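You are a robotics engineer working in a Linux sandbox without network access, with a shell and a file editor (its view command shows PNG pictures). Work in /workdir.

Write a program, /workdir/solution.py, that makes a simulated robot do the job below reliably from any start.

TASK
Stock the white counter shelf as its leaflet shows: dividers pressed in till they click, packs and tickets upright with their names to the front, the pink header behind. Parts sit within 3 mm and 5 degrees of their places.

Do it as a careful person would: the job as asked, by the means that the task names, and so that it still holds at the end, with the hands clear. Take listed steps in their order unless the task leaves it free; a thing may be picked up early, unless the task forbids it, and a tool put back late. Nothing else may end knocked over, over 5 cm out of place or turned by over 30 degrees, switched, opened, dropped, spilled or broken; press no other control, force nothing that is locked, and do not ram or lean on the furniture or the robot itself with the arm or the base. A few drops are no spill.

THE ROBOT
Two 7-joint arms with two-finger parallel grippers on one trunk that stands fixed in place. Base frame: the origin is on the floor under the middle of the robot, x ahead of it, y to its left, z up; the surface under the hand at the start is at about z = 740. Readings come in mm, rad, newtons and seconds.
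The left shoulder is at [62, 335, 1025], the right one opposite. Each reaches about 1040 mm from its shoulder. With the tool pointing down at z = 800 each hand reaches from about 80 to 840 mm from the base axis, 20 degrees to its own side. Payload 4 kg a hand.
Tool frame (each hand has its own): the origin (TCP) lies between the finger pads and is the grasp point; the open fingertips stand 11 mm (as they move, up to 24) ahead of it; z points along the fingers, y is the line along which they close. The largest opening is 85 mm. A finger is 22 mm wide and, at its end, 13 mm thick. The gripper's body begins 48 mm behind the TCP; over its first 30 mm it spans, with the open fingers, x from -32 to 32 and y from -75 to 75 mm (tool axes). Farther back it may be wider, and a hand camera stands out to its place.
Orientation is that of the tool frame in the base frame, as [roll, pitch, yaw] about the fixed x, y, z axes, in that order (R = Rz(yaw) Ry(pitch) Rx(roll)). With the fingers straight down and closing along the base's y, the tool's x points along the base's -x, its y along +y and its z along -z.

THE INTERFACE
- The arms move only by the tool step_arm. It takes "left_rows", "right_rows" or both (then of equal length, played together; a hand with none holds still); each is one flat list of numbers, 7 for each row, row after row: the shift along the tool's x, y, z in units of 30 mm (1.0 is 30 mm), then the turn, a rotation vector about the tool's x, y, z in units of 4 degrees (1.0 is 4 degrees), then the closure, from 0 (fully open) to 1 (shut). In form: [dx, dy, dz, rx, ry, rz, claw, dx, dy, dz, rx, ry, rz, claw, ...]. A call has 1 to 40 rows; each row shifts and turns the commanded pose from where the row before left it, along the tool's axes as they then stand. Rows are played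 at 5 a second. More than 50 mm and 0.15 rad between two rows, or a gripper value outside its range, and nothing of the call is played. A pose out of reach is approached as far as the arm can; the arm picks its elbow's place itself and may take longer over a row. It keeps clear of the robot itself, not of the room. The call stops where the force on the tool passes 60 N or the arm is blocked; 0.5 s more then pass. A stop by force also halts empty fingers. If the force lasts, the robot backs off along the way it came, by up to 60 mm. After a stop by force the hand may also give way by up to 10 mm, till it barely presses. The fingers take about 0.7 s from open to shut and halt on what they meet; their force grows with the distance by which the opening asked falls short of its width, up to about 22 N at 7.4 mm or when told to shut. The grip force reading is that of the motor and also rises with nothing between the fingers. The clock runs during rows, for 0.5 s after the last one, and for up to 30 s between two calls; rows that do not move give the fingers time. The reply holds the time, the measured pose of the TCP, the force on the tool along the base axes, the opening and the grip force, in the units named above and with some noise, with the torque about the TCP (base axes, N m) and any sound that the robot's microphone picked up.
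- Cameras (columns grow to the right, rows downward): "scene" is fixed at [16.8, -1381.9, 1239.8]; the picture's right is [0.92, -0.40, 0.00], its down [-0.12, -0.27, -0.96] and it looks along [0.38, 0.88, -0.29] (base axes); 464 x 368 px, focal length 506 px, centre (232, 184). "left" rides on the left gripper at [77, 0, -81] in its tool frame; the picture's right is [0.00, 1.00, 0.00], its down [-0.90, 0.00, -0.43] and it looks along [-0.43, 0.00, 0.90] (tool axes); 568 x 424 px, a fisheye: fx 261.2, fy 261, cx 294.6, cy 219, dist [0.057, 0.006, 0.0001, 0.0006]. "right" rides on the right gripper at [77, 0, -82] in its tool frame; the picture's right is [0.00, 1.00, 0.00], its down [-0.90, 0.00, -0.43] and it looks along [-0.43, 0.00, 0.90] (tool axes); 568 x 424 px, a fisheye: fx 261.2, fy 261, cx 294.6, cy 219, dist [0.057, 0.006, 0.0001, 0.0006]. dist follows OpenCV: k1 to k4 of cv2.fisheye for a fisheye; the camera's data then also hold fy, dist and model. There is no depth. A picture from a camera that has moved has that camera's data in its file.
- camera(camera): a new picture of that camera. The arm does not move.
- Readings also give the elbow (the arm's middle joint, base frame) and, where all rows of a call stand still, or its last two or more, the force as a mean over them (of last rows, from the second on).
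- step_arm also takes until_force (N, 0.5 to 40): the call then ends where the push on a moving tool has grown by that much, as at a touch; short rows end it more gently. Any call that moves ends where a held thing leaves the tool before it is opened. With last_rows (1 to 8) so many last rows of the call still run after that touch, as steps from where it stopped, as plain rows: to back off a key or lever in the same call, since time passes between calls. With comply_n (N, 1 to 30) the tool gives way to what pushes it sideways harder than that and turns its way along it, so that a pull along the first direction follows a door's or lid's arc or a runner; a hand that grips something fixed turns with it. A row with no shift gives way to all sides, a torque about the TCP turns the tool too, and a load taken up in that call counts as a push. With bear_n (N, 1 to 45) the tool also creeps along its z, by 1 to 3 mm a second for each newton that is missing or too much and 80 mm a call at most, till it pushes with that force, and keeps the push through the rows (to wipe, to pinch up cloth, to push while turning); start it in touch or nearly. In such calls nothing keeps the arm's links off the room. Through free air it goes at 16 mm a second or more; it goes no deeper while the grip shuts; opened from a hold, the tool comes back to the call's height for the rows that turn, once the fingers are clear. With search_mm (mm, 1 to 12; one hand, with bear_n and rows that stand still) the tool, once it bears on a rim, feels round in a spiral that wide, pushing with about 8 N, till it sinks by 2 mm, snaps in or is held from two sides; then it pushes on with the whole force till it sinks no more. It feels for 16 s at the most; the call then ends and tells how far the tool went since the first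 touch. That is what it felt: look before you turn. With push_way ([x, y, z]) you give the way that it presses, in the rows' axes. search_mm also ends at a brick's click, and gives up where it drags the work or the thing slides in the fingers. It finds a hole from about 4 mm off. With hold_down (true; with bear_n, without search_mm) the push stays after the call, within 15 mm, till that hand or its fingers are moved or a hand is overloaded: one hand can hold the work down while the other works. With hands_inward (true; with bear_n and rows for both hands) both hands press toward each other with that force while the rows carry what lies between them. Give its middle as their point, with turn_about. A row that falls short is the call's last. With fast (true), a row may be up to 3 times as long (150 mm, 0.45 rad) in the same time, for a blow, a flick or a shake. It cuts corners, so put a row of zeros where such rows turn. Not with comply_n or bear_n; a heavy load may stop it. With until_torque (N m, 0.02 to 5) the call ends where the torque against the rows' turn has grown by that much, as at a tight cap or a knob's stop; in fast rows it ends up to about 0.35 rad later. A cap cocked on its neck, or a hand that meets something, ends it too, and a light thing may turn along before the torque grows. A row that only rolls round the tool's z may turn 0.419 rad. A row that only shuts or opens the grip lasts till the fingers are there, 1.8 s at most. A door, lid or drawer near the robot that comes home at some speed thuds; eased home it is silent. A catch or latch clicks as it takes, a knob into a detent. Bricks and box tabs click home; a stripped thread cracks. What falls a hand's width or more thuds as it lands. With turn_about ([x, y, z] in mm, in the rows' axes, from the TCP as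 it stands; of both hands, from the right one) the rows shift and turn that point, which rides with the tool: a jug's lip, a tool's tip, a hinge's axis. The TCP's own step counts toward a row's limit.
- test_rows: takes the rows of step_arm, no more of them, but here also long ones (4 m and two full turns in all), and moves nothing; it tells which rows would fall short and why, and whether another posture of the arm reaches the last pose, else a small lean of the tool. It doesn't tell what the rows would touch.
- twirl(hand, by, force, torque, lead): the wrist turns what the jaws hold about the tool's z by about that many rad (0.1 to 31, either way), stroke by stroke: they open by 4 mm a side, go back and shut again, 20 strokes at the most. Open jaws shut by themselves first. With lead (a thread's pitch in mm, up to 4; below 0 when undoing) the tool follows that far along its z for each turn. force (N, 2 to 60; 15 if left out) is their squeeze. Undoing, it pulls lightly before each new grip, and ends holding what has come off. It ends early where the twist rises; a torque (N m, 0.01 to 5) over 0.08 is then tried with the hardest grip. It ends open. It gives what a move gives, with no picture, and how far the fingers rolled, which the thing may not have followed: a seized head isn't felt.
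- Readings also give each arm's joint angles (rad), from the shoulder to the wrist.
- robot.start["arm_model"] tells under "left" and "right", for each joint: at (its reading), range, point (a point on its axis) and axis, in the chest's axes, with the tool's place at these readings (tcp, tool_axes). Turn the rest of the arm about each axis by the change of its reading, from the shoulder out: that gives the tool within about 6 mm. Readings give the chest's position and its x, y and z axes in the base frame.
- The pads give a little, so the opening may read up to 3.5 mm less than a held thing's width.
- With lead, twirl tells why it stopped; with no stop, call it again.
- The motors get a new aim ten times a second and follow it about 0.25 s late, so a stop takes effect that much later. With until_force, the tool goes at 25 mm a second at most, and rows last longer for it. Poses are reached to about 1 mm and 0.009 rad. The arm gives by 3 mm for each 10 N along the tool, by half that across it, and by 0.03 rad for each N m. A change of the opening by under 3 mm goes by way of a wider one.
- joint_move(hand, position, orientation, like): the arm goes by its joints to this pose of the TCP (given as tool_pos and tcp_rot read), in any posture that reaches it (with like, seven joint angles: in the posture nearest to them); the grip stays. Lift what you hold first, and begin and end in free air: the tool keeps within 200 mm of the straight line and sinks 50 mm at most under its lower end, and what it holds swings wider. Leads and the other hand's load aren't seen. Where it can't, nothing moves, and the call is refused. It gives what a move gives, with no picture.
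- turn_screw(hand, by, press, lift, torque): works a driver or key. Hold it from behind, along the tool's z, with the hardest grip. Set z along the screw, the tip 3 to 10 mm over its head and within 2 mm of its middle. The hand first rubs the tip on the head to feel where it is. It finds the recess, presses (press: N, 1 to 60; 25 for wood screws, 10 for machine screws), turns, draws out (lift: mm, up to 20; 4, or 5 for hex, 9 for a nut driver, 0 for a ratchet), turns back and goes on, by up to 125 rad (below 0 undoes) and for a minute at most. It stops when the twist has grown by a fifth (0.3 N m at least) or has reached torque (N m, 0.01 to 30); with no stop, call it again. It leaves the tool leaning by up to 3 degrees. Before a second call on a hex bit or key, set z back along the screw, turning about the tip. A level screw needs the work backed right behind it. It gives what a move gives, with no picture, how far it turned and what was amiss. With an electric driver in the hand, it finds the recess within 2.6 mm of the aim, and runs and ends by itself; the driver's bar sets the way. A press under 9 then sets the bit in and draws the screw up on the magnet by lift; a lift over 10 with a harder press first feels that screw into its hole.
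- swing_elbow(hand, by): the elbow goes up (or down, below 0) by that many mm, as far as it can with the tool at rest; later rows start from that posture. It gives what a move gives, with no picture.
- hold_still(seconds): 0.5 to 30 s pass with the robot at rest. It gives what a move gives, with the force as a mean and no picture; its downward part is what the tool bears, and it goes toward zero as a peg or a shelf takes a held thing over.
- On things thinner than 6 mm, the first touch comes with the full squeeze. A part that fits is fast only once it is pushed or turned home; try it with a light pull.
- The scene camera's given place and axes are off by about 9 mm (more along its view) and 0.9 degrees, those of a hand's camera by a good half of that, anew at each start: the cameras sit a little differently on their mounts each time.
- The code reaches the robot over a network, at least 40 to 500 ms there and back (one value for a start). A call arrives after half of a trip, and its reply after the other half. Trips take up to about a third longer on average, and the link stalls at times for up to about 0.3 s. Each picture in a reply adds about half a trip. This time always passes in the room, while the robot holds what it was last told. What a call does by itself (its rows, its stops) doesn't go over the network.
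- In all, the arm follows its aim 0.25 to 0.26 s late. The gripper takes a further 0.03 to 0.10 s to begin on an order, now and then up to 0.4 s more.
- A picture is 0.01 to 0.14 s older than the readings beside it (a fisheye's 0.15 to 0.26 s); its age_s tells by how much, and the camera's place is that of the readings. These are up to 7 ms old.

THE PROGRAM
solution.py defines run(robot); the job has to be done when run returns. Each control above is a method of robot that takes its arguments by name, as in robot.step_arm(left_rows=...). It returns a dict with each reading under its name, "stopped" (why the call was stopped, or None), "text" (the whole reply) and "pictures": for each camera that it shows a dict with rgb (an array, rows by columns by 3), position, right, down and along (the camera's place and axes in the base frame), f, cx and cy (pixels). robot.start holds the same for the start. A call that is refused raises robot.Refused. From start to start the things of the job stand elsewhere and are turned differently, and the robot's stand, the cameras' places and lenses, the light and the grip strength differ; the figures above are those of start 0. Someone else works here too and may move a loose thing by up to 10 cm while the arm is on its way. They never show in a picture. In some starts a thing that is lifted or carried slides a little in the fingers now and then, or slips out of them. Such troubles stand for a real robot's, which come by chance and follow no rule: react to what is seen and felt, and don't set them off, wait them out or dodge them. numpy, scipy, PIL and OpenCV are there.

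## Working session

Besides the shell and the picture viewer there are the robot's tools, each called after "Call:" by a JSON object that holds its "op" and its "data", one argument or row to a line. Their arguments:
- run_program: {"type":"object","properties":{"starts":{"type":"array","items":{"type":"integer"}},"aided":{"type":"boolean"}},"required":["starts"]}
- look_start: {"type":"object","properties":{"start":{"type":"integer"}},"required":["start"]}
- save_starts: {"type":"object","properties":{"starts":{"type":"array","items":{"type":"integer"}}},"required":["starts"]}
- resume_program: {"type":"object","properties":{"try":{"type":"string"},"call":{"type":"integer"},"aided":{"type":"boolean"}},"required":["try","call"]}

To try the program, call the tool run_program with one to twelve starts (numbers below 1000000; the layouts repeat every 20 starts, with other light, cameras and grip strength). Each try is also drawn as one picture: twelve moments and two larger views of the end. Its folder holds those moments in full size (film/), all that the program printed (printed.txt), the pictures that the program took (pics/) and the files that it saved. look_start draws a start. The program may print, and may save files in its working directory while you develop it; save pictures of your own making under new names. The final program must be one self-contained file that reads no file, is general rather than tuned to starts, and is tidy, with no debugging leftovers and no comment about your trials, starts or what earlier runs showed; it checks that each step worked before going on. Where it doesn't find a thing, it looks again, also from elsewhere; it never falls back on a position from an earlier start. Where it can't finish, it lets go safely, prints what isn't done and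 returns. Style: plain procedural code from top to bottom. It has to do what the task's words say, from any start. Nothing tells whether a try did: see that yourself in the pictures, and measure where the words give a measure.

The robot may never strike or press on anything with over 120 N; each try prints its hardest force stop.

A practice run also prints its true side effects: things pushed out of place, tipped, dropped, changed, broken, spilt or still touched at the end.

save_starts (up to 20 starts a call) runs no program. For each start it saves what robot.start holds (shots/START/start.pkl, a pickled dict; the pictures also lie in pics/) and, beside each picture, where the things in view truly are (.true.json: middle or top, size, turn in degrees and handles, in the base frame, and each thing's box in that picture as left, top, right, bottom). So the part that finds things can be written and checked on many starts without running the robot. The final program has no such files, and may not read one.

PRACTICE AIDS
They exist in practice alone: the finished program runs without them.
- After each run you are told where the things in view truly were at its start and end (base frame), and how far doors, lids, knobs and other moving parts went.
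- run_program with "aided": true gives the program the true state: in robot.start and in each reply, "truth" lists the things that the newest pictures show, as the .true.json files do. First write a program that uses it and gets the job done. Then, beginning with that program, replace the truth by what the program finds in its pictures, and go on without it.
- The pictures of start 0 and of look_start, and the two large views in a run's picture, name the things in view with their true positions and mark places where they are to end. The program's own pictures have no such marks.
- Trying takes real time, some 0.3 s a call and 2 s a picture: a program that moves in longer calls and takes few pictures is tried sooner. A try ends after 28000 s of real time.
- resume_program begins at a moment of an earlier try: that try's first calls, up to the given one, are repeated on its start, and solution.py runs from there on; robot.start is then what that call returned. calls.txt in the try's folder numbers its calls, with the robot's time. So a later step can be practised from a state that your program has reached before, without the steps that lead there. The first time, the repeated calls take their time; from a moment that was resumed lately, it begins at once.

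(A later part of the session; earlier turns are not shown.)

Call:
{"op": "run_program", "data": {
  "starts": [110,111,112,113,114,115,116,117,118,119,106,102],
  "aided": true
}}

```text
start 110: the program ran to its end; ended at 1473 s after 556 calls; force stops 0; side effects: none; picture: runs/032_start110/film.png
truly, at the start (base frame, mm): counter shelf middle [494.0, -96.0, 785.0], turned -88.0 degrees; white travel pack middle [548.0, 296.0, 776.0], turned 4.0 degrees; white travel pack middle [452.0, -362.0, 776.0], turned -98.0 degrees; white lane ticket middle [287.0, 48.0, 766.0], turned -90.0 degrees; yellow travel pack middle [514.0, -493.0, 776.0], turned -123.0 degrees; yellow travel pack middle [454.0, 169.0, 776.0], turned -76.0 degrees; yellow lane ticket middle [287.0, 198.0, 766.0], turned -90.0 degrees; blue travel pack middle [372.0, -454.0, 776.0], turned -80.0 degrees; blue travel pack middle [556.0, 166.0, 776.0], turned -116.0 degrees; blue lane ticket middle [287.0, -27.0, 766.0], turned -90.0 degrees; black travel pack middle [384.0, 296.0, 776.0], turned 25.0 degrees; black travel pack middle [543.0, -369.0, 776.0], turned -33.0 degrees; black lane ticket middle [287.0, 123.0, 766.0], turned -90.0 degrees; pink header board middle [292.0, -425.0, 779.0], turned -90.0 degrees; lane divider middle [291.0, -132.0, 766.0], turned -90.0 degrees; lane divider middle [292.0, -212.0, 766.0], turned -86.0 degrees
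truly, at the end (base frame, mm): counter shelf middle [494.0, -96.0, 785.0], turned -88.0 degrees; white travel pack middle [461.0, 48.0, 796.0], turned -88.0 degrees; white travel pack middle [518.0, 48.0, 796.0], turned -88.0 degrees; white lane ticket middle [416.0, 44.0, 769.0], turned -88.0 degrees; yellow travel pack middle [464.0, -49.0, 796.0], turned -88.0 degrees; yellow travel pack middle [524.0, -47.0, 796.0], turned -87.0 degrees; yellow lane ticket middle [420.0, -52.0, 769.0], turned -88.0 degrees; blue travel pack middle [527.0, -142.0, 796.0], turned -88.0 degrees; blue travel pack middle [467.0, -145.0, 796.0], turned -88.0 degrees; blue lane ticket middle [424.0, -148.0, 769.0], turned -88.0 degrees; black travel pack middle [474.0, -242.0, 796.0], turned -87.0 degrees; black travel pack middle [530.0, -240.0, 796.0], turned -87.0 degrees; black lane ticket middle [428.0, -244.0, 769.0], turned -88.0 degrees; pink header board middle [564.0, -93.0, 846.0], turned -88.0 degrees; lane divider middle [500.0, -192.0, 777.0], turned -88.0 degrees; lane divider middle [496.0, -96.0, 777.0], turned -88.0 degrees
The shelf is stocked.

start 111: the program ran to its end; ended at 1568 s after 525 calls; force stops 0; side effects: none; picture: runs/032_start111/film.png
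truly, at the start (base frame, mm): counter shelf middle [506.0, -199.0, 785.0], turned -90.0 degrees; white travel pack middle [615.0, 172.0, 776.0], turned -58.0 degrees; white travel pack middle [386.0, -471.0, 776.0], turned -70.0 degrees; white lane ticket middle [287.0, -52.0, 766.0], turned -90.0 degrees; yellow travel pack middle [642.0, -522.0, 776.0], turned -133.0 degrees; yellow travel pack middle [377.0, 22.0, 776.0], turned -80.0 degrees; yellow lane ticket middle [287.0, 98.0, 766.0], turned -90.0 degrees; blue travel pack middle [499.0, -581.0, 776.0], turned -86.0 degrees; blue travel pack middle [509.0, 109.0, 776.0], turned 136.0 degrees; blue lane ticket middle [287.0, -127.0, 766.0], turned -90.0 degrees; black travel pack middle [406.0, 169.0, 776.0], turned 86.0 degrees; black travel pack middle [530.0, -483.0, 776.0], turned -166.0 degrees; black lane ticket middle [287.0, 23.0, 766.0], turned -90.0 degrees; pink header board middle [292.0, -525.0, 779.0], turned -90.0 degrees; lane divider middle [342.0, -206.0, 766.0], turned -76.0 degrees; lane divider middle [286.0, -287.0, 766.0], turned -70.0 degrees
truly, at the end (base frame, mm): counter shelf middle [506.0, -199.0, 785.0], turned -90.0 degrees; white travel pack middle [478.0, -55.0, 796.0], turned -90.0 degrees; white travel pack middle [535.0, -55.0, 796.0], turned -90.0 degrees; white lane ticket middle [433.0, -56.0, 769.0], turned -90.0 degrees; yellow travel pack middle [478.0, -151.0, 796.0], turned -90.0 degrees; yellow travel pack middle [536.0, -151.0, 796.0], turned -89.0 degrees; yellow lane ticket middle [434.0, -151.0, 769.0], turned -89.0 degrees; blue travel pack middle [536.0, -247.0, 796.0], turned -90.0 degrees; blue travel pack middle [479.0, -246.0, 796.0], turned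 -90.0 degrees; blue lane ticket middle [434.0, -247.0, 769.0], turned -89.0 degrees; black travel pack middle [478.0, -343.0, 796.0], turned -90.0 degrees; black travel pack middle [537.0, -342.0, 796.0], turned -89.0 degrees; black lane ticket middle [435.0, -343.0, 769.0], turned -90.0 degrees; pink header board middle [576.0, -199.0, 846.0], turned -90.0 degrees; lane divider middle [509.0, -295.0, 777.0], turned -90.0 degrees; lane divider middle [508.0, -199.0, 777.0], turned -90.0 degrees
The shelf is stocked.

start 112: the program ran to its end; ended at 1541 s after 534 calls; force stops 0; side effects: none; picture: runs/032_start112/film.png
truly, at the start (base frame, mm): counter shelf middle [595.0, -205.0, 785.0], turned -90.0 degrees; white travel pack middle [746.0, 161.0, 776.0], turned -63.0 degrees; white travel pack middle [482.0, -479.0, 776.0], turned -95.0 degrees; white lane ticket middle [387.0, -52.0, 766.0], turned -90.0 degrees; yellow travel pack middle [631.0, -625.0, 776.0], turned 108.0 degrees; yellow travel pack middle [523.0, 68.0, 776.0], turned -34.0 degrees; yellow lane ticket middle [387.0, 98.0, 766.0], turned -90.0 degrees; blue travel pack middle [539.0, -598.0, 776.0], turned -85.0 degrees; blue travel pack middle [666.0, 105.0, 776.0], turned -94.0 degrees; blue lane ticket middle [387.0, -127.0, 766.0], turned -90.0 degrees; black travel pack middle [541.0, 185.0, 776.0], turned 89.0 degrees; black travel pack middle [649.0, -474.0, 776.0], turned 153.0 degrees; black lane ticket middle [387.0, 23.0, 766.0], turned -90.0 degrees; pink header board middle [392.0, -525.0, 779.0], turned -90.0 degrees; lane divider middle [408.0, -254.0, 766.0], turned -79.0 degrees; lane divider middle [419.0, -313.0, 766.0], turned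 -96.0 degrees
truly, at the end (base frame, mm): counter shelf middle [595.0, -205.0, 785.0], turned -90.0 degrees; white travel pack middle [568.0, -61.0, 796.0], turned -90.0 degrees; white travel pack middle [627.0, -61.0, 796.0], turned -90.0 degrees; white lane ticket middle [523.0, -61.0, 769.0], turned -90.0 degrees; yellow travel pack middle [569.0, -156.0, 796.0], turned -90.0 degrees; yellow travel pack middle [625.0, -157.0, 796.0], turned -90.0 degrees; yellow lane ticket middle [523.0, -157.0, 769.0], turned -90.0 degrees; blue travel pack middle [625.0, -253.0, 796.0], turned -90.0 degrees; blue travel pack middle [568.0, -253.0, 796.0], turned -90.0 degrees; blue lane ticket middle [523.0, -253.0, 769.0], turned -90.0 degrees; black travel pack middle [568.0, -350.0, 796.0], turned -90.0 degrees; black travel pack middle [627.0, -349.0, 796.0], turned -90.0 degrees; black lane ticket middle [523.0, -349.0, 769.0], turned -90.0 degrees; pink header board middle [665.0, -204.0, 846.0], turned -90.0 degrees; lane divider middle [597.0, -301.0, 777.0], turned -90.0 degrees; lane divider middle [597.0, -205.0, 777.0], turned -90.0 degrees
truly, parts that move: pink tray right front ear turns from 90 (shut) to 0 (open) degrees: 0 at the start, 0 to 0 on the way, 0 at the end
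The shelf is stocked.

start 113: the program ran to its end; ended at 1409 s after 518 calls; force stops 0; side effects: none; picture: runs/032_start113/film.png
truly, at the start (base frame, mm): counter shelf middle [519.0, -164.0, 785.0], turned -93.0 degrees; white travel pack middle [487.0, 229.0, 776.0], turned 176.0 degrees; white travel pack middle [407.0, -430.0, 776.0], turned -37.0 degrees; white lane ticket middle [287.0, -2.0, 766.0], turned -90.0 degrees; yellow travel pack middle [549.0, -523.0, 776.0], turned 3.0 degrees; yellow travel pack middle [383.0, 137.0, 776.0], turned -92.0 degrees; yellow lane ticket middle [287.0, 148.0, 766.0], turned -90.0 degrees; blue travel pack middle [434.0, -541.0, 776.0], turned -111.0 degrees; blue travel pack middle [526.0, 127.0, 776.0], turned -66.0 degrees; blue lane ticket middle [287.0, -77.0, 766.0], turned -90.0 degrees; black travel pack middle [367.0, 251.0, 776.0], turned 72.0 degrees; black travel pack middle [502.0, -429.0, 776.0], turned -89.0 degrees; black lane ticket middle [287.0, 73.0, 766.0], turned -90.0 degrees; pink header board middle [292.0, -475.0, 779.0], turned -90.0 degrees; lane divider middle [293.0, -157.0, 766.0], turned -86.0 degrees; lane divider middle [339.0, -232.0, 766.0], turned -78.0 degrees
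truly, at the end (base frame, mm): counter shelf middle [519.0, -164.0, 785.0], turned -93.0 degrees; white travel pack middle [499.0, -18.0, 796.0], turned -93.0 degrees; white travel pack middle [557.0, -21.0, 796.0], turned -93.0 degrees; white lane ticket middle [455.0, -16.0, 769.0], turned -93.0 degrees; yellow travel pack middle [495.0, -113.0, 796.0], turned -93.0 degrees; yellow travel pack middle [552.0, -117.0, 796.0], turned -94.0 degrees; yellow lane ticket middle [449.0, -111.0, 769.0], turned -93.0 degrees; blue travel pack middle [546.0, -213.0, 796.0], turned -93.0 degrees; blue travel pack middle [487.0, -210.0, 796.0], turned -93.0 degrees; blue lane ticket middle [444.0, -207.0, 769.0], turned -94.0 degrees; black travel pack middle [483.0, -307.0, 796.0], turned -93.0 degrees; black travel pack middle [541.0, -309.0, 796.0], turned -93.0 degrees; black lane ticket middle [438.0, -303.0, 769.0], turned -93.0 degrees; pink header board middle [589.0, -167.0, 846.0], turned -93.0 degrees; lane divider middle [521.0, -164.0, 777.0], turned -93.0 degrees; lane divider middle [515.0, -259.0, 777.0], turned -94.0 degrees
The shelf is stocked.

start 114: the program ran to its end; ended at 1618 s after 593 calls; force stops 0; side effects: none; picture: runs/032_start114/film.png
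truly, at the start (base frame, mm): counter shelf middle [623.0, -103.0, 785.0], turned -90.0 degrees; white travel pack middle [760.0, 236.0, 776.0], turned -87.0 degrees; white travel pack middle [488.0, -345.0, 776.0], turned -107.0 degrees; white lane ticket middle [387.0, 48.0, 766.0], turned -90.0 degrees; yellow travel pack middle [712.0, -377.0, 776.0], turned 55.0 degrees; yellow travel pack middle [465.0, 132.0, 776.0], turned -77.0 degrees; yellow lane ticket middle [387.0, 198.0, 766.0], turned -90.0 degrees; blue travel pack middle [512.0, -477.0, 776.0], turned -8.0 degrees; blue travel pack middle [586.0, 195.0, 776.0], turned -124.0 degrees; blue lane ticket middle [387.0, -27.0, 766.0], turned -90.0 degrees; black travel pack middle [482.0, 297.0, 776.0], turned 87.0 degrees; black travel pack middle [620.0, -375.0, 776.0], turned 90.0 degrees; black lane ticket middle [387.0, 123.0, 766.0], turned -90.0 degrees; pink header board middle [392.0, -425.0, 779.0], turned -90.0 degrees; lane divider middle [420.0, -157.0, 766.0], turned -87.0 degrees; lane divider middle [450.0, -95.0, 766.0], turned -74.0 degrees
truly, at the end (base frame, mm): counter shelf middle [623.0, -103.0, 785.0], turned -90.0 degrees; white travel pack middle [596.0, 41.0, 796.0], turned -90.0 degrees; white travel pack middle [653.0, 41.0, 796.0], turned -90.0 degrees; white lane ticket middle [551.0, 41.0, 769.0], turned -89.0 degrees; yellow travel pack middle [598.0, -55.0, 796.0], turned -90.0 degrees; yellow travel pack middle [654.0, -55.0, 796.0], turned -90.0 degrees; yellow lane ticket middle [551.0, -54.0, 769.0], turned -90.0 degrees; blue travel pack middle [654.0, -150.0, 796.0], turned -89.0 degrees; blue travel pack middle [596.0, -150.0, 796.0], turned -90.0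 degrees; blue lane ticket middle [552.0, -151.0, 769.0], turned -90.0 degrees; black travel pack middle [596.0, -247.0, 796.0], turned -90.0 degrees; black travel pack middle [654.0, -245.0, 796.0], turned -90.0 degrees; black lane ticket middle [552.0, -246.0, 769.0], turned -90.0 degrees; pink header board middle [694.0, -102.0, 846.0], turned -90.0 degrees; lane divider middle [626.0, -199.0, 777.0], turned -90.0 degrees; lane divider middle [625.0, -103.0, 777.0], turned -90.0 degrees
Trying again: the part slipped out of the fingers.
Trying again: the part slipped out of the fingers.
The shelf is stocked.

start 115: the program ran to its end; ended at 1831 s after 658 calls; force stops 0; side effects: none; picture: runs/032_start115/film.png
truly, at the start (base frame, mm): counter shelf middle [490.0, -112.0, 785.0], turned -97.0 degrees; white travel pack middle [455.0, 324.0, 776.0], turned -55.0 degrees; white travel pack middle [411.0, -380.0, 776.0], turned -111.0 degrees; white lane ticket middle [287.0, 48.0, 766.0], turned -90.0 degrees; yellow travel pack middle [644.0, -423.0, 776.0], turned 72.0 degrees; yellow travel pack middle [408.0, 180.0, 776.0], turned -121.0 degrees; yellow lane ticket middle [287.0, 198.0, 766.0], turned -90.0 degrees; blue travel pack middle [528.0, -480.0, 776.0], turned -80.0 degrees; blue travel pack middle [545.0, 170.0, 776.0], turned 83.0 degrees; blue lane ticket middle [287.0, -27.0, 766.0], turned -90.0 degrees; black travel pack middle [370.0, 288.0, 776.0], turned 82.0 degrees; black travel pack middle [507.0, -375.0, 776.0], turned -82.0 degrees; black lane ticket middle [287.0, 123.0, 766.0], turned -90.0 degrees; pink header board middle [292.0, -425.0, 779.0], turned -90.0 degrees; lane divider middle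 [303.0, -110.0, 766.0], turned -96.0 degrees; lane divider middle [284.0, -173.0, 766.0], turned -95.0 degrees
truly, at the end (base frame, mm): counter shelf middle [489.0, -112.0, 785.0], turned -97.0 degrees; white travel pack middle [479.0, 33.0, 796.0], turned -97.0 degrees; white travel pack middle [536.0, 29.0, 796.0], turned -97.0 degrees; white lane ticket middle [435.0, 40.0, 769.0], turned -97.0 degrees; yellow travel pack middle [468.0, -62.0, 796.0], turned -97.0 degrees; yellow travel pack middle [525.0, -69.0, 796.0], turned -97.0 degrees; yellow lane ticket middle [423.0, -55.0, 769.0], turned -97.0 degrees; blue travel pack middle [514.0, -164.0, 796.0], turned -97.0 degrees; blue travel pack middle [456.0, -158.0, 796.0], turned -97.0 degrees; blue lane ticket middle [412.0, -151.0, 769.0], turned -97.0 degrees; black travel pack middle [446.0, -252.0, 796.0], turned -97.0 degrees; black travel pack middle [502.0, -258.0, 796.0], turned -97.0 degrees; black lane ticket middle [401.0, -246.0, 769.0], turned -97.0 degrees; pink header board middle [559.0, -120.0, 846.0], turned -97.0 degrees; lane divider middle [491.0, -112.0, 777.0], turned -97.0 degrees; lane divider middle [480.0, -207.0, 777.0], turned -97.0 degrees
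Trying again: the part slipped out of the fingers.
Trying again: the part slipped out of the fingers.
Trying again: the part slipped out of the fingers.
The shelf is stocked.

start 116: the program ran to its end; ended at 1664 s after 585 calls; force stops 0; side effects: none; picture: runs/032_start116/film.png
truly, at the start (base frame, mm): counter shelf middle [495.0, -55.0, 785.0], turned -90.0 degrees; white travel pack middle [608.0, 247.0, 776.0], turned -93.0 degrees; white travel pack middle [380.0, -312.0, 776.0], turned -85.0 degrees; white lane ticket middle [287.0, 98.0, 766.0], turned -90.0 degrees; yellow travel pack middle [561.0, -462.0, 776.0], turned 78.0 degrees; yellow travel pack middle [402.0, 225.0, 776.0], turned 117.0 degrees; yellow lane ticket middle [287.0, 248.0, 766.0], turned -90.0 degrees; blue travel pack middle [422.0, -426.0, 776.0], turned -93.0 degrees; blue travel pack middle [510.0, 250.0, 776.0], turned -82.0 degrees; blue lane ticket middle [287.0, 23.0, 766.0], turned -90.0 degrees; black travel pack middle [373.0, 356.0, 776.0], turned 69.0 degrees; black travel pack middle [652.0, -341.0, 776.0], turned -94.0 degrees; black lane ticket middle [287.0, 173.0, 766.0], turned -90.0 degrees; pink header board middle [292.0, -375.0, 779.0], turned -90.0 degrees; lane divider middle [317.0, -69.0, 766.0], turned -102.0 degrees; lane divider middle [292.0, -137.0, 766.0], turned -81.0 degrees
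truly, at the end (base frame, mm): counter shelf middle [495.0, -55.0, 785.0], turned -90.0 degrees; white travel pack middle [469.0, 88.0, 796.0], turned -90.0 degrees; white travel pack middle [526.0, 88.0, 796.0], turned -90.0 degrees; white lane ticket middle [423.0, 89.0, 769.0], turned -90.0 degrees; yellow travel pack middle [469.0, -9.0, 796.0], turned -90.0 degrees; yellow travel pack middle [526.0, -8.0, 796.0], turned -90.0 degrees; yellow lane ticket middle [423.0, -8.0, 769.0], turned -90.0 degrees; blue travel pack middle [527.0, -104.0, 796.0], turned -90.0 degrees; blue travel pack middle [468.0, -102.0, 796.0], turned -90.0 degrees; blue lane ticket middle [423.0, -104.0, 769.0], turned -90.0 degrees; black travel pack middle [468.0, -200.0, 796.0], turned -90.0 degrees; black travel pack middle [526.0, -199.0, 796.0], turned -90.0 degrees; black lane ticket middle [422.0, -199.0, 769.0], turned -90.0 degrees; pink header board middle [565.0, -55.0, 846.0], turned -90.0 degrees; lane divider middle [497.0, -151.0, 777.0], turned -90.0 degrees; lane divider middle [497.0, -55.0, 777.0], turned -90.0 degrees
The shelf is stocked.

start 117: the program ran to its end; ended at 1606 s after 587 calls; force stops 0; side effects: none; picture: runs/032_start117/film.png
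truly, at the start (base frame, mm): counter shelf middle [568.0, -106.0, 785.0], turned -93.0 degrees; white travel pack middle [703.0, 263.0, 776.0], turned -110.0 degrees; white travel pack middle [437.0, -378.0, 776.0], turned -122.0 degrees; white lane ticket middle [337.0, 48.0, 766.0], turned -90.0 degrees; yellow travel pack middle [681.0, -480.0, 776.0], turned 80.0 degrees; yellow travel pack middle [427.0, 153.0, 776.0], turned -101.0 degrees; yellow lane ticket middle [337.0, 198.0, 766.0], turned -90.0 degrees; blue travel pack middle [518.0, -497.0, 776.0], turned -52.0 degrees; blue travel pack middle [584.0, 198.0, 776.0], turned -117.0 degrees; blue lane ticket middle [337.0, -27.0, 766.0], turned -90.0 degrees; black travel pack middle [438.0, 275.0, 776.0], turned 109.0 degrees; black travel pack middle [584.0, -362.0, 776.0], turned 6.0 degrees; black lane ticket middle [337.0, 123.0, 766.0], turned -90.0 degrees; pink header board middle [342.0, -425.0, 779.0], turned -90.0 degrees; lane divider middle [360.0, -108.0, 766.0], turned -105.0 degrees; lane divider middle [343.0, -188.0, 766.0], turned -99.0 degrees
truly, at the end (base frame, mm): counter shelf middle [567.0, -106.0, 785.0], turned -93.0 degrees; white travel pack middle [549.0, 39.0, 796.0], turned -93.0 degrees; white travel pack middle [605.0, 35.0, 796.0], turned -93.0 degrees; white lane ticket middle [503.0, 42.0, 769.0], turned -92.0 degrees; yellow travel pack middle [542.0, -56.0, 796.0], turned -93.0 degrees; yellow travel pack middle [600.0, -60.0, 796.0], turned -93.0 degrees; yellow lane ticket middle [498.0, -55.0, 769.0], turned -93.0 degrees; blue travel pack middle [595.0, -156.0, 796.0], turned -93.0 degrees; blue travel pack middle [538.0, -153.0, 796.0], turned -93.0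 degrees; blue lane ticket middle [493.0, -151.0, 769.0], turned -93.0 degrees; black travel pack middle [533.0, -247.0, 796.0], turned -93.0 degrees; black travel pack middle [590.0, -253.0, 796.0], turned -93.0 degrees; black lane ticket middle [488.0, -246.0, 769.0], turned -93.0 degrees; pink header board middle [638.0, -110.0, 846.0], turned -93.0 degrees; lane divider middle [564.0, -202.0, 777.0], turned -93.0 degrees; lane divider middle [569.0, -106.0, 777.0], turned -93.0 degrees
The shelf is stocked.

start 118: the program ran to its end; ended at 1719 s after 617 calls; force stops 0; side effects: none; picture: runs/032_start118/film.png
truly, at the start (base frame, mm): counter shelf middle [513.0, -107.0, 785.0], turned -90.0 degrees; white travel pack middle [503.0, 298.0, 776.0], turned -56.0 degrees; white travel pack middle [411.0, -387.0, 776.0], turned -87.0 degrees; white lane ticket middle [287.0, 48.0, 766.0], turned -90.0 degrees; yellow travel pack middle [585.0, -503.0, 776.0], turned -161.0 degrees; yellow travel pack middle [384.0, 151.0, 776.0], turned 141.0 degrees; yellow lane ticket middle [287.0, 198.0, 766.0], turned -90.0 degrees; blue travel pack middle [479.0, -500.0, 776.0], turned -89.0 degrees; blue travel pack middle [503.0, 158.0, 776.0], turned -101.0 degrees; blue lane ticket middle [287.0, -27.0, 766.0], turned -90.0 degrees; black travel pack middle [361.0, 273.0, 776.0], turned 83.0 degrees; black travel pack middle [603.0, -399.0, 776.0], turned -71.0 degrees; black lane ticket middle [287.0, 123.0, 766.0], turned -90.0 degrees; pink header board middle [292.0, -425.0, 779.0], turned -90.0 degrees; lane divider middle [311.0, -131.0, 766.0], turned -52.0 degrees; lane divider middle [286.0, -207.0, 766.0], turned -94.0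 degrees
truly, at the end (base frame, mm): counter shelf middle [513.0, -107.0, 785.0], turned -90.0 degrees; white travel pack middle [486.0, 36.0, 796.0], turned -90.0 degrees; white travel pack middle [544.0, 38.0, 796.0], turned -89.0 degrees; white lane ticket middle [440.0, 36.0, 769.0], turned -90.0 degrees; yellow travel pack middle [486.0, -60.0, 796.0], turned -90.0 degrees; yellow travel pack middle [543.0, -60.0, 796.0], turned -89.0 degrees; yellow lane ticket middle [441.0, -60.0, 769.0], turned -89.0 degrees; blue travel pack middle [545.0, -154.0, 796.0], turned -90.0 degrees; blue travel pack middle [487.0, -154.0, 796.0], turned -90.0 degrees; blue lane ticket middle [441.0, -156.0, 769.0], turned -90.0 degrees; black travel pack middle [487.0, -252.0, 796.0], turned -90.0 degrees; black travel pack middle [545.0, -252.0, 796.0], turned -89.0 degrees; black lane ticket middle [442.0, -252.0, 769.0], turned -89.0 degrees; pink header board middle [583.0, -106.0, 846.0], turned -90.0 degrees; lane divider middle [516.0, -203.0, 777.0], turned -90.0 degrees; lane divider middle [515.0, -107.0, 777.0], turned -90.0 degrees
truly, parts that move: pink tray right inner wall turns from 90 (shut) to 0 (open) degrees: 0 at the start, 0 to 0 on the way, 0 at the end
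Trying again: the part slipped out of the fingers.
The shelf is stocked.

start 119: the program ran to its end; ended at 1346 s after 486 calls; force stops 0; side effects: none; picture: runs/032_start119/film.png
truly, at the start (base frame, mm): counter shelf middle [483.0, -199.0, 785.0], turned -86.0 degrees; white travel pack middle [644.0, 148.0, 776.0], turned 57.0 degrees; white travel pack middle [374.0, -466.0, 776.0], turned -78.0 degrees; white lane ticket middle [287.0, -52.0, 766.0], turned -90.0 degrees; yellow travel pack middle [516.0, -599.0, 776.0], turned 78.0 degrees; yellow travel pack middle [428.0, 84.0, 776.0], turned -100.0 degrees; yellow lane ticket middle [287.0, 98.0, 766.0], turned -90.0 degrees; blue travel pack middle [423.0, -603.0, 776.0], turned -61.0 degrees; blue travel pack middle [551.0, 72.0, 776.0], turned -88.0 degrees; blue lane ticket middle [287.0, -127.0, 766.0], turned -90.0 degrees; black travel pack middle [428.0, 227.0, 776.0], turned 165.0 degrees; black travel pack middle [519.0, -472.0, 776.0], turned -99.0 degrees; black lane ticket middle [287.0, 23.0, 766.0], turned -90.0 degrees; pink header board middle [292.0, -525.0, 779.0], turned -90.0 degrees; lane divider middle [303.0, -260.0, 766.0], turned -88.0 degrees; lane divider middle [306.0, -316.0, 766.0], turned -91.0 degrees
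truly, at the end (base frame, mm): counter shelf middle [483.0, -199.0, 785.0], turned -86.0 degrees; white travel pack middle [444.0, -56.0, 796.0], turned -86.0 degrees; white travel pack middle [503.0, -53.0, 796.0], turned -86.0 degrees; white lane ticket middle [400.0, -60.0, 769.0], turned -86.0 degrees; yellow travel pack middle [452.0, -153.0, 796.0], turned -85.0 degrees; yellow travel pack middle [509.0, -149.0, 796.0], turned -86.0 degrees; yellow lane ticket middle [407.0, -156.0, 769.0], turned -86.0 degrees; blue travel pack middle [517.0, -243.0, 796.0], turned -86.0 degrees; blue travel pack middle [459.0, -249.0, 796.0], turned -86.0 degrees; blue lane ticket middle [414.0, -252.0, 769.0], turned -85.0 degrees; black travel pack middle [466.0, -344.0, 796.0], turned -86.0 degrees; black travel pack middle [524.0, -340.0, 796.0], turned -85.0 degrees; black lane ticket middle [421.0, -347.0, 769.0], turned -85.0 degrees; pink header board middle [553.0, -193.0, 846.0], turned -86.0 degrees; lane divider middle [492.0, -294.0, 777.0], turned -86.0 degrees; lane divider middle [485.0, -199.0, 777.0], turned -86.0 degrees
The shelf is stocked.

start 106: the program ran to its end; ended at 1563 s after 560 calls; force stops 0; side effects: none; picture: runs/032_start106/film.png
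truly, at the start (base frame, mm): counter shelf middle [610.0, -97.0, 785.0], turned -88.0 degrees; white travel pack middle [678.0, 326.0, 776.0], turned -116.0 degrees; white travel pack middle [501.0, -383.0, 776.0], turned -39.0 degrees; white lane ticket middle [387.0, 48.0, 766.0], turned -90.0 degrees; yellow travel pack middle [684.0, -509.0, 776.0], turned 77.0 degrees; yellow travel pack middle [527.0, 187.0, 776.0], turned -65.0 degrees; yellow lane ticket middle [387.0, 198.0, 766.0], turned -90.0 degrees; blue travel pack middle [567.0, -516.0, 776.0], turned -91.0 degrees; blue travel pack middle [615.0, 198.0, 776.0], turned -94.0 degrees; blue lane ticket middle [387.0, -27.0, 766.0], turned -90.0 degrees; black travel pack middle [547.0, 313.0, 776.0], turned 115.0 degrees; black travel pack middle [625.0, -373.0, 776.0], turned -70.0 degrees; black lane ticket middle [387.0, 123.0, 766.0], turned -90.0 degrees; pink header board middle [392.0, -425.0, 779.0], turned -90.0 degrees; lane divider middle [439.0, -128.0, 766.0], turned -110.0 degrees; lane divider middle [446.0, -190.0, 766.0], turned -102.0 degrees
truly, at the end (base frame, mm): counter shelf middle [611.0, -97.0, 785.0], turned -88.0 degrees; white travel pack middle [579.0, 45.0, 796.0], turned -88.0 degrees; white travel pack middle [637.0, 48.0, 796.0], turned -88.0 degrees; white lane ticket middle [533.0, 45.0, 769.0], turned -88.0 degrees; yellow travel pack middle [582.0, -51.0, 796.0], turned -89.0 degrees; yellow travel pack middle [639.0, -48.0, 796.0], turned -88.0 degrees; yellow lane ticket middle [537.0, -52.0, 769.0], turned -88.0 degrees; blue travel pack middle [643.0, -143.0, 796.0], turned -88.0 degrees; blue travel pack middle [584.0, -146.0, 796.0], turned -88.0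 degrees; blue lane ticket middle [539.0, -148.0, 769.0], turned -88.0 degrees; black travel pack middle [588.0, -243.0, 796.0], turned -89.0 degrees; black travel pack middle [646.0, -240.0, 796.0], turned -88.0 degrees; black lane ticket middle [543.0, -244.0, 769.0], turned -88.0 degrees; pink header board middle [680.0, -95.0, 846.0], turned -88.0 degrees; lane divider middle [613.0, -97.0, 777.0], turned -88.0 degrees; lane divider middle [616.0, -193.0, 777.0], turned -88.0 degrees
Trying again: the yellow pack is not where it was.
The shelf is stocked.

start 102: the program ran to its end; ended at 1510 s after 512 calls; force stops 0; side effects: none; picture: runs/032_start102/film.png
truly, at the start (base frame, mm): counter shelf middle [497.0, -57.0, 785.0], turned -82.0 degrees; white travel pack middle [630.0, 287.0, 776.0], turned -151.0 degrees; white travel pack middle [414.0, -338.0, 776.0], turned -90.0 degrees; white lane ticket middle [287.0, 98.0, 766.0], turned -90.0 degrees; yellow travel pack middle [565.0, -460.0, 776.0], turned 3.0 degrees; yellow travel pack middle [421.0, 239.0, 776.0], turned 44.0 degrees; yellow lane ticket middle [287.0, 248.0, 766.0], turned -90.0 degrees; blue travel pack middle [435.0, -452.0, 776.0], turned 20.0 degrees; blue travel pack middle [536.0, 217.0, 776.0], turned -100.0 degrees; blue lane ticket middle [287.0, 23.0, 766.0], turned -90.0 degrees; black travel pack middle [385.0, 355.0, 776.0], turned -124.0 degrees; black travel pack middle [575.0, -364.0, 776.0], turned -66.0 degrees; black lane ticket middle [287.0, 173.0, 766.0], turned -90.0 degrees; pink header board middle [292.0, -375.0, 779.0], turned -90.0 degrees; lane divider middle [294.0, -80.0, 766.0], turned -117.0 degrees; lane divider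 middle [303.0, -149.0, 766.0], turned -88.0 degrees
truly, at the end (base frame, mm): counter shelf middle [497.0, -57.0, 785.0], turned -82.0 degrees; white travel pack middle [449.0, 81.0, 796.0], turned -82.0 degrees; white travel pack middle [506.0, 90.0, 796.0], turned -82.0 degrees; yellow travel pack middle [463.0, -12.0, 796.0], turned -82.0 degrees; yellow travel pack middle [521.0, -4.0, 796.0], turned -82.0 degrees; blue travel pack middle [534.0, -101.0, 796.0], turned -82.0 degrees; blue travel pack middle [477.0, -108.0, 796.0], turned -82.0 degrees; blue lane ticket middle [433.0, -115.0, 769.0], turned -82.0 degrees; black travel pack middle [490.0, -203.0, 796.0], turned -81.0 degrees; black travel pack middle [548.0, -196.0, 796.0], turned -82.0 degrees; black lane ticket middle [447.0, -210.0, 769.0], turned -82.0 degrees; pink header board middle [566.0, -47.0, 846.0], turned -82.0 degrees; lane divider middle [499.0, -57.0, 777.0], turned -82.0 degrees; lane divider middle [513.0, -152.0, 777.0], turned -82.0 degrees; pink tray right inner wall middle [367.0, 554.0, 741.0], turned to 0.0 degrees (shut 90.0, open 0.0); pink tray right wall top middle [367.0, 580.0, 741.0], turned to 0.0 degrees (shut 90.0, open 0.0)
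truly, parts that move: pink tray right inner wall turns from 90 (shut) to 0 (open) degrees: 0 at the start, 0 to 0 on the way, 0 at the end; pink tray right wall top turns from 90 (shut) to 0 (open) degrees: 0 at the start, 0 to 0 on the way, 0 at the end
The shelf is stocked.
```

```bash
cd /workdir; ls; cat final.sh; cat build.sh; wc -l dev/*.py; ls tools; ls tries 2>/dev/null | tail -5
```

```text
build.sh
dev
dev_015
dev_016
dev_017
dev_021
dev_022
dev_023
dev_024
dev_025
dev_026
dev_029
dev_031
final.sh
pics
runs
shots
solution.py
start0
tools
view
#!/bin/sh
cd /workdir
{ cat dev/p0_head.py dev/p1_base.py; printf '\n\n'; cat dev/p2_see.py dev/p3_room.py dev/p4_find.py dev/p5_job.py; } | grep -v '^ *note(' > ${1:-solution.py}
python -c "import ast;ast.parse(open('${1:-solution.py}').read())"
#!/bin/sh
cd /workdir
cat dev/p1_base.py > solution.py; printf '\n\n' >> solution.py
cat dev/p2_see.py dev/p3_room.py dev/p4_find.py dev/p5_job.py $1 dev/rec.py >> solution.py
python -c "import ast;ast.parse(open('solution.py').read())"
     8 dev/p0_head.py
   259 dev/p1_base.py
   516 dev/p2_see.py
   156 dev/p3_room.py
   348 dev/p4_find.py
   732 dev/p5_job.py
    56 dev/rec.py
    31 dev/x1.py
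    61 dev/x10.py
    20 dev/x11.py
    36 dev/x12.py
    28 dev/x13.py
    36 dev/x14.py
    49 dev/x15.py
    10 dev/x16.py
    30 dev/x17.py
    39 dev/x2.py
    22 dev/x3.py
    16 dev/x4.py
    55 dev/x5.py
    69 dev/x6.py
    37 dev/x7.py
    42 dev/x8.py
    72 dev/x9.py
    57 dev/xlib.py
  2785 total
a_.py
ba.py
check.py
e1.py
e2.py
e23.py
e24.py
e25.py
e26.py
e3.py
ed.py
ends.py
ends2.py
ev.py
geo.py
h2.py
hist.py
ld.py
lib.py
mont.py
names.py
replay.py
shelffit.py
shelfmeas.py
small.py
t1.py
t10.py
t11.py
t12.py
t13.py
t14.py
t15.py
t16.py
t17.py
t18.py
t19.py
t2.py
t20.py
t21.py
t22.py
t23.py
t24.py
t25.py
t26.py
t27.py
t3.py
t30.py
t31.py
t32.py
t33.py
t34.py
t35.py
t36.py
t37.py
t38.py
t39.py
t4.py
t40.py
t41.py
t42.py
t43.py
t44.py
t45.py
t46.py
t47.py
t48.py
t49.py
t5.py
t50.py
t51.py
t52.py
t53.py
t54.py
t55.py
t56.py
t57.py
t58.py
t59.py
t6.py
t60.py
t61.py
t62.py
t63.py
t64.py
t65.py
t66.py
t67.py
t68.py
t69.py
t7.py
t70.py
t71.py
t72.py
t73.py
t74.py
t75.py
t76.py
t77.py
t78.py
t79.py
t8.py
t80.py
t81.py
t82.py
t83.py
t84.py
t9.py
truth.py
```

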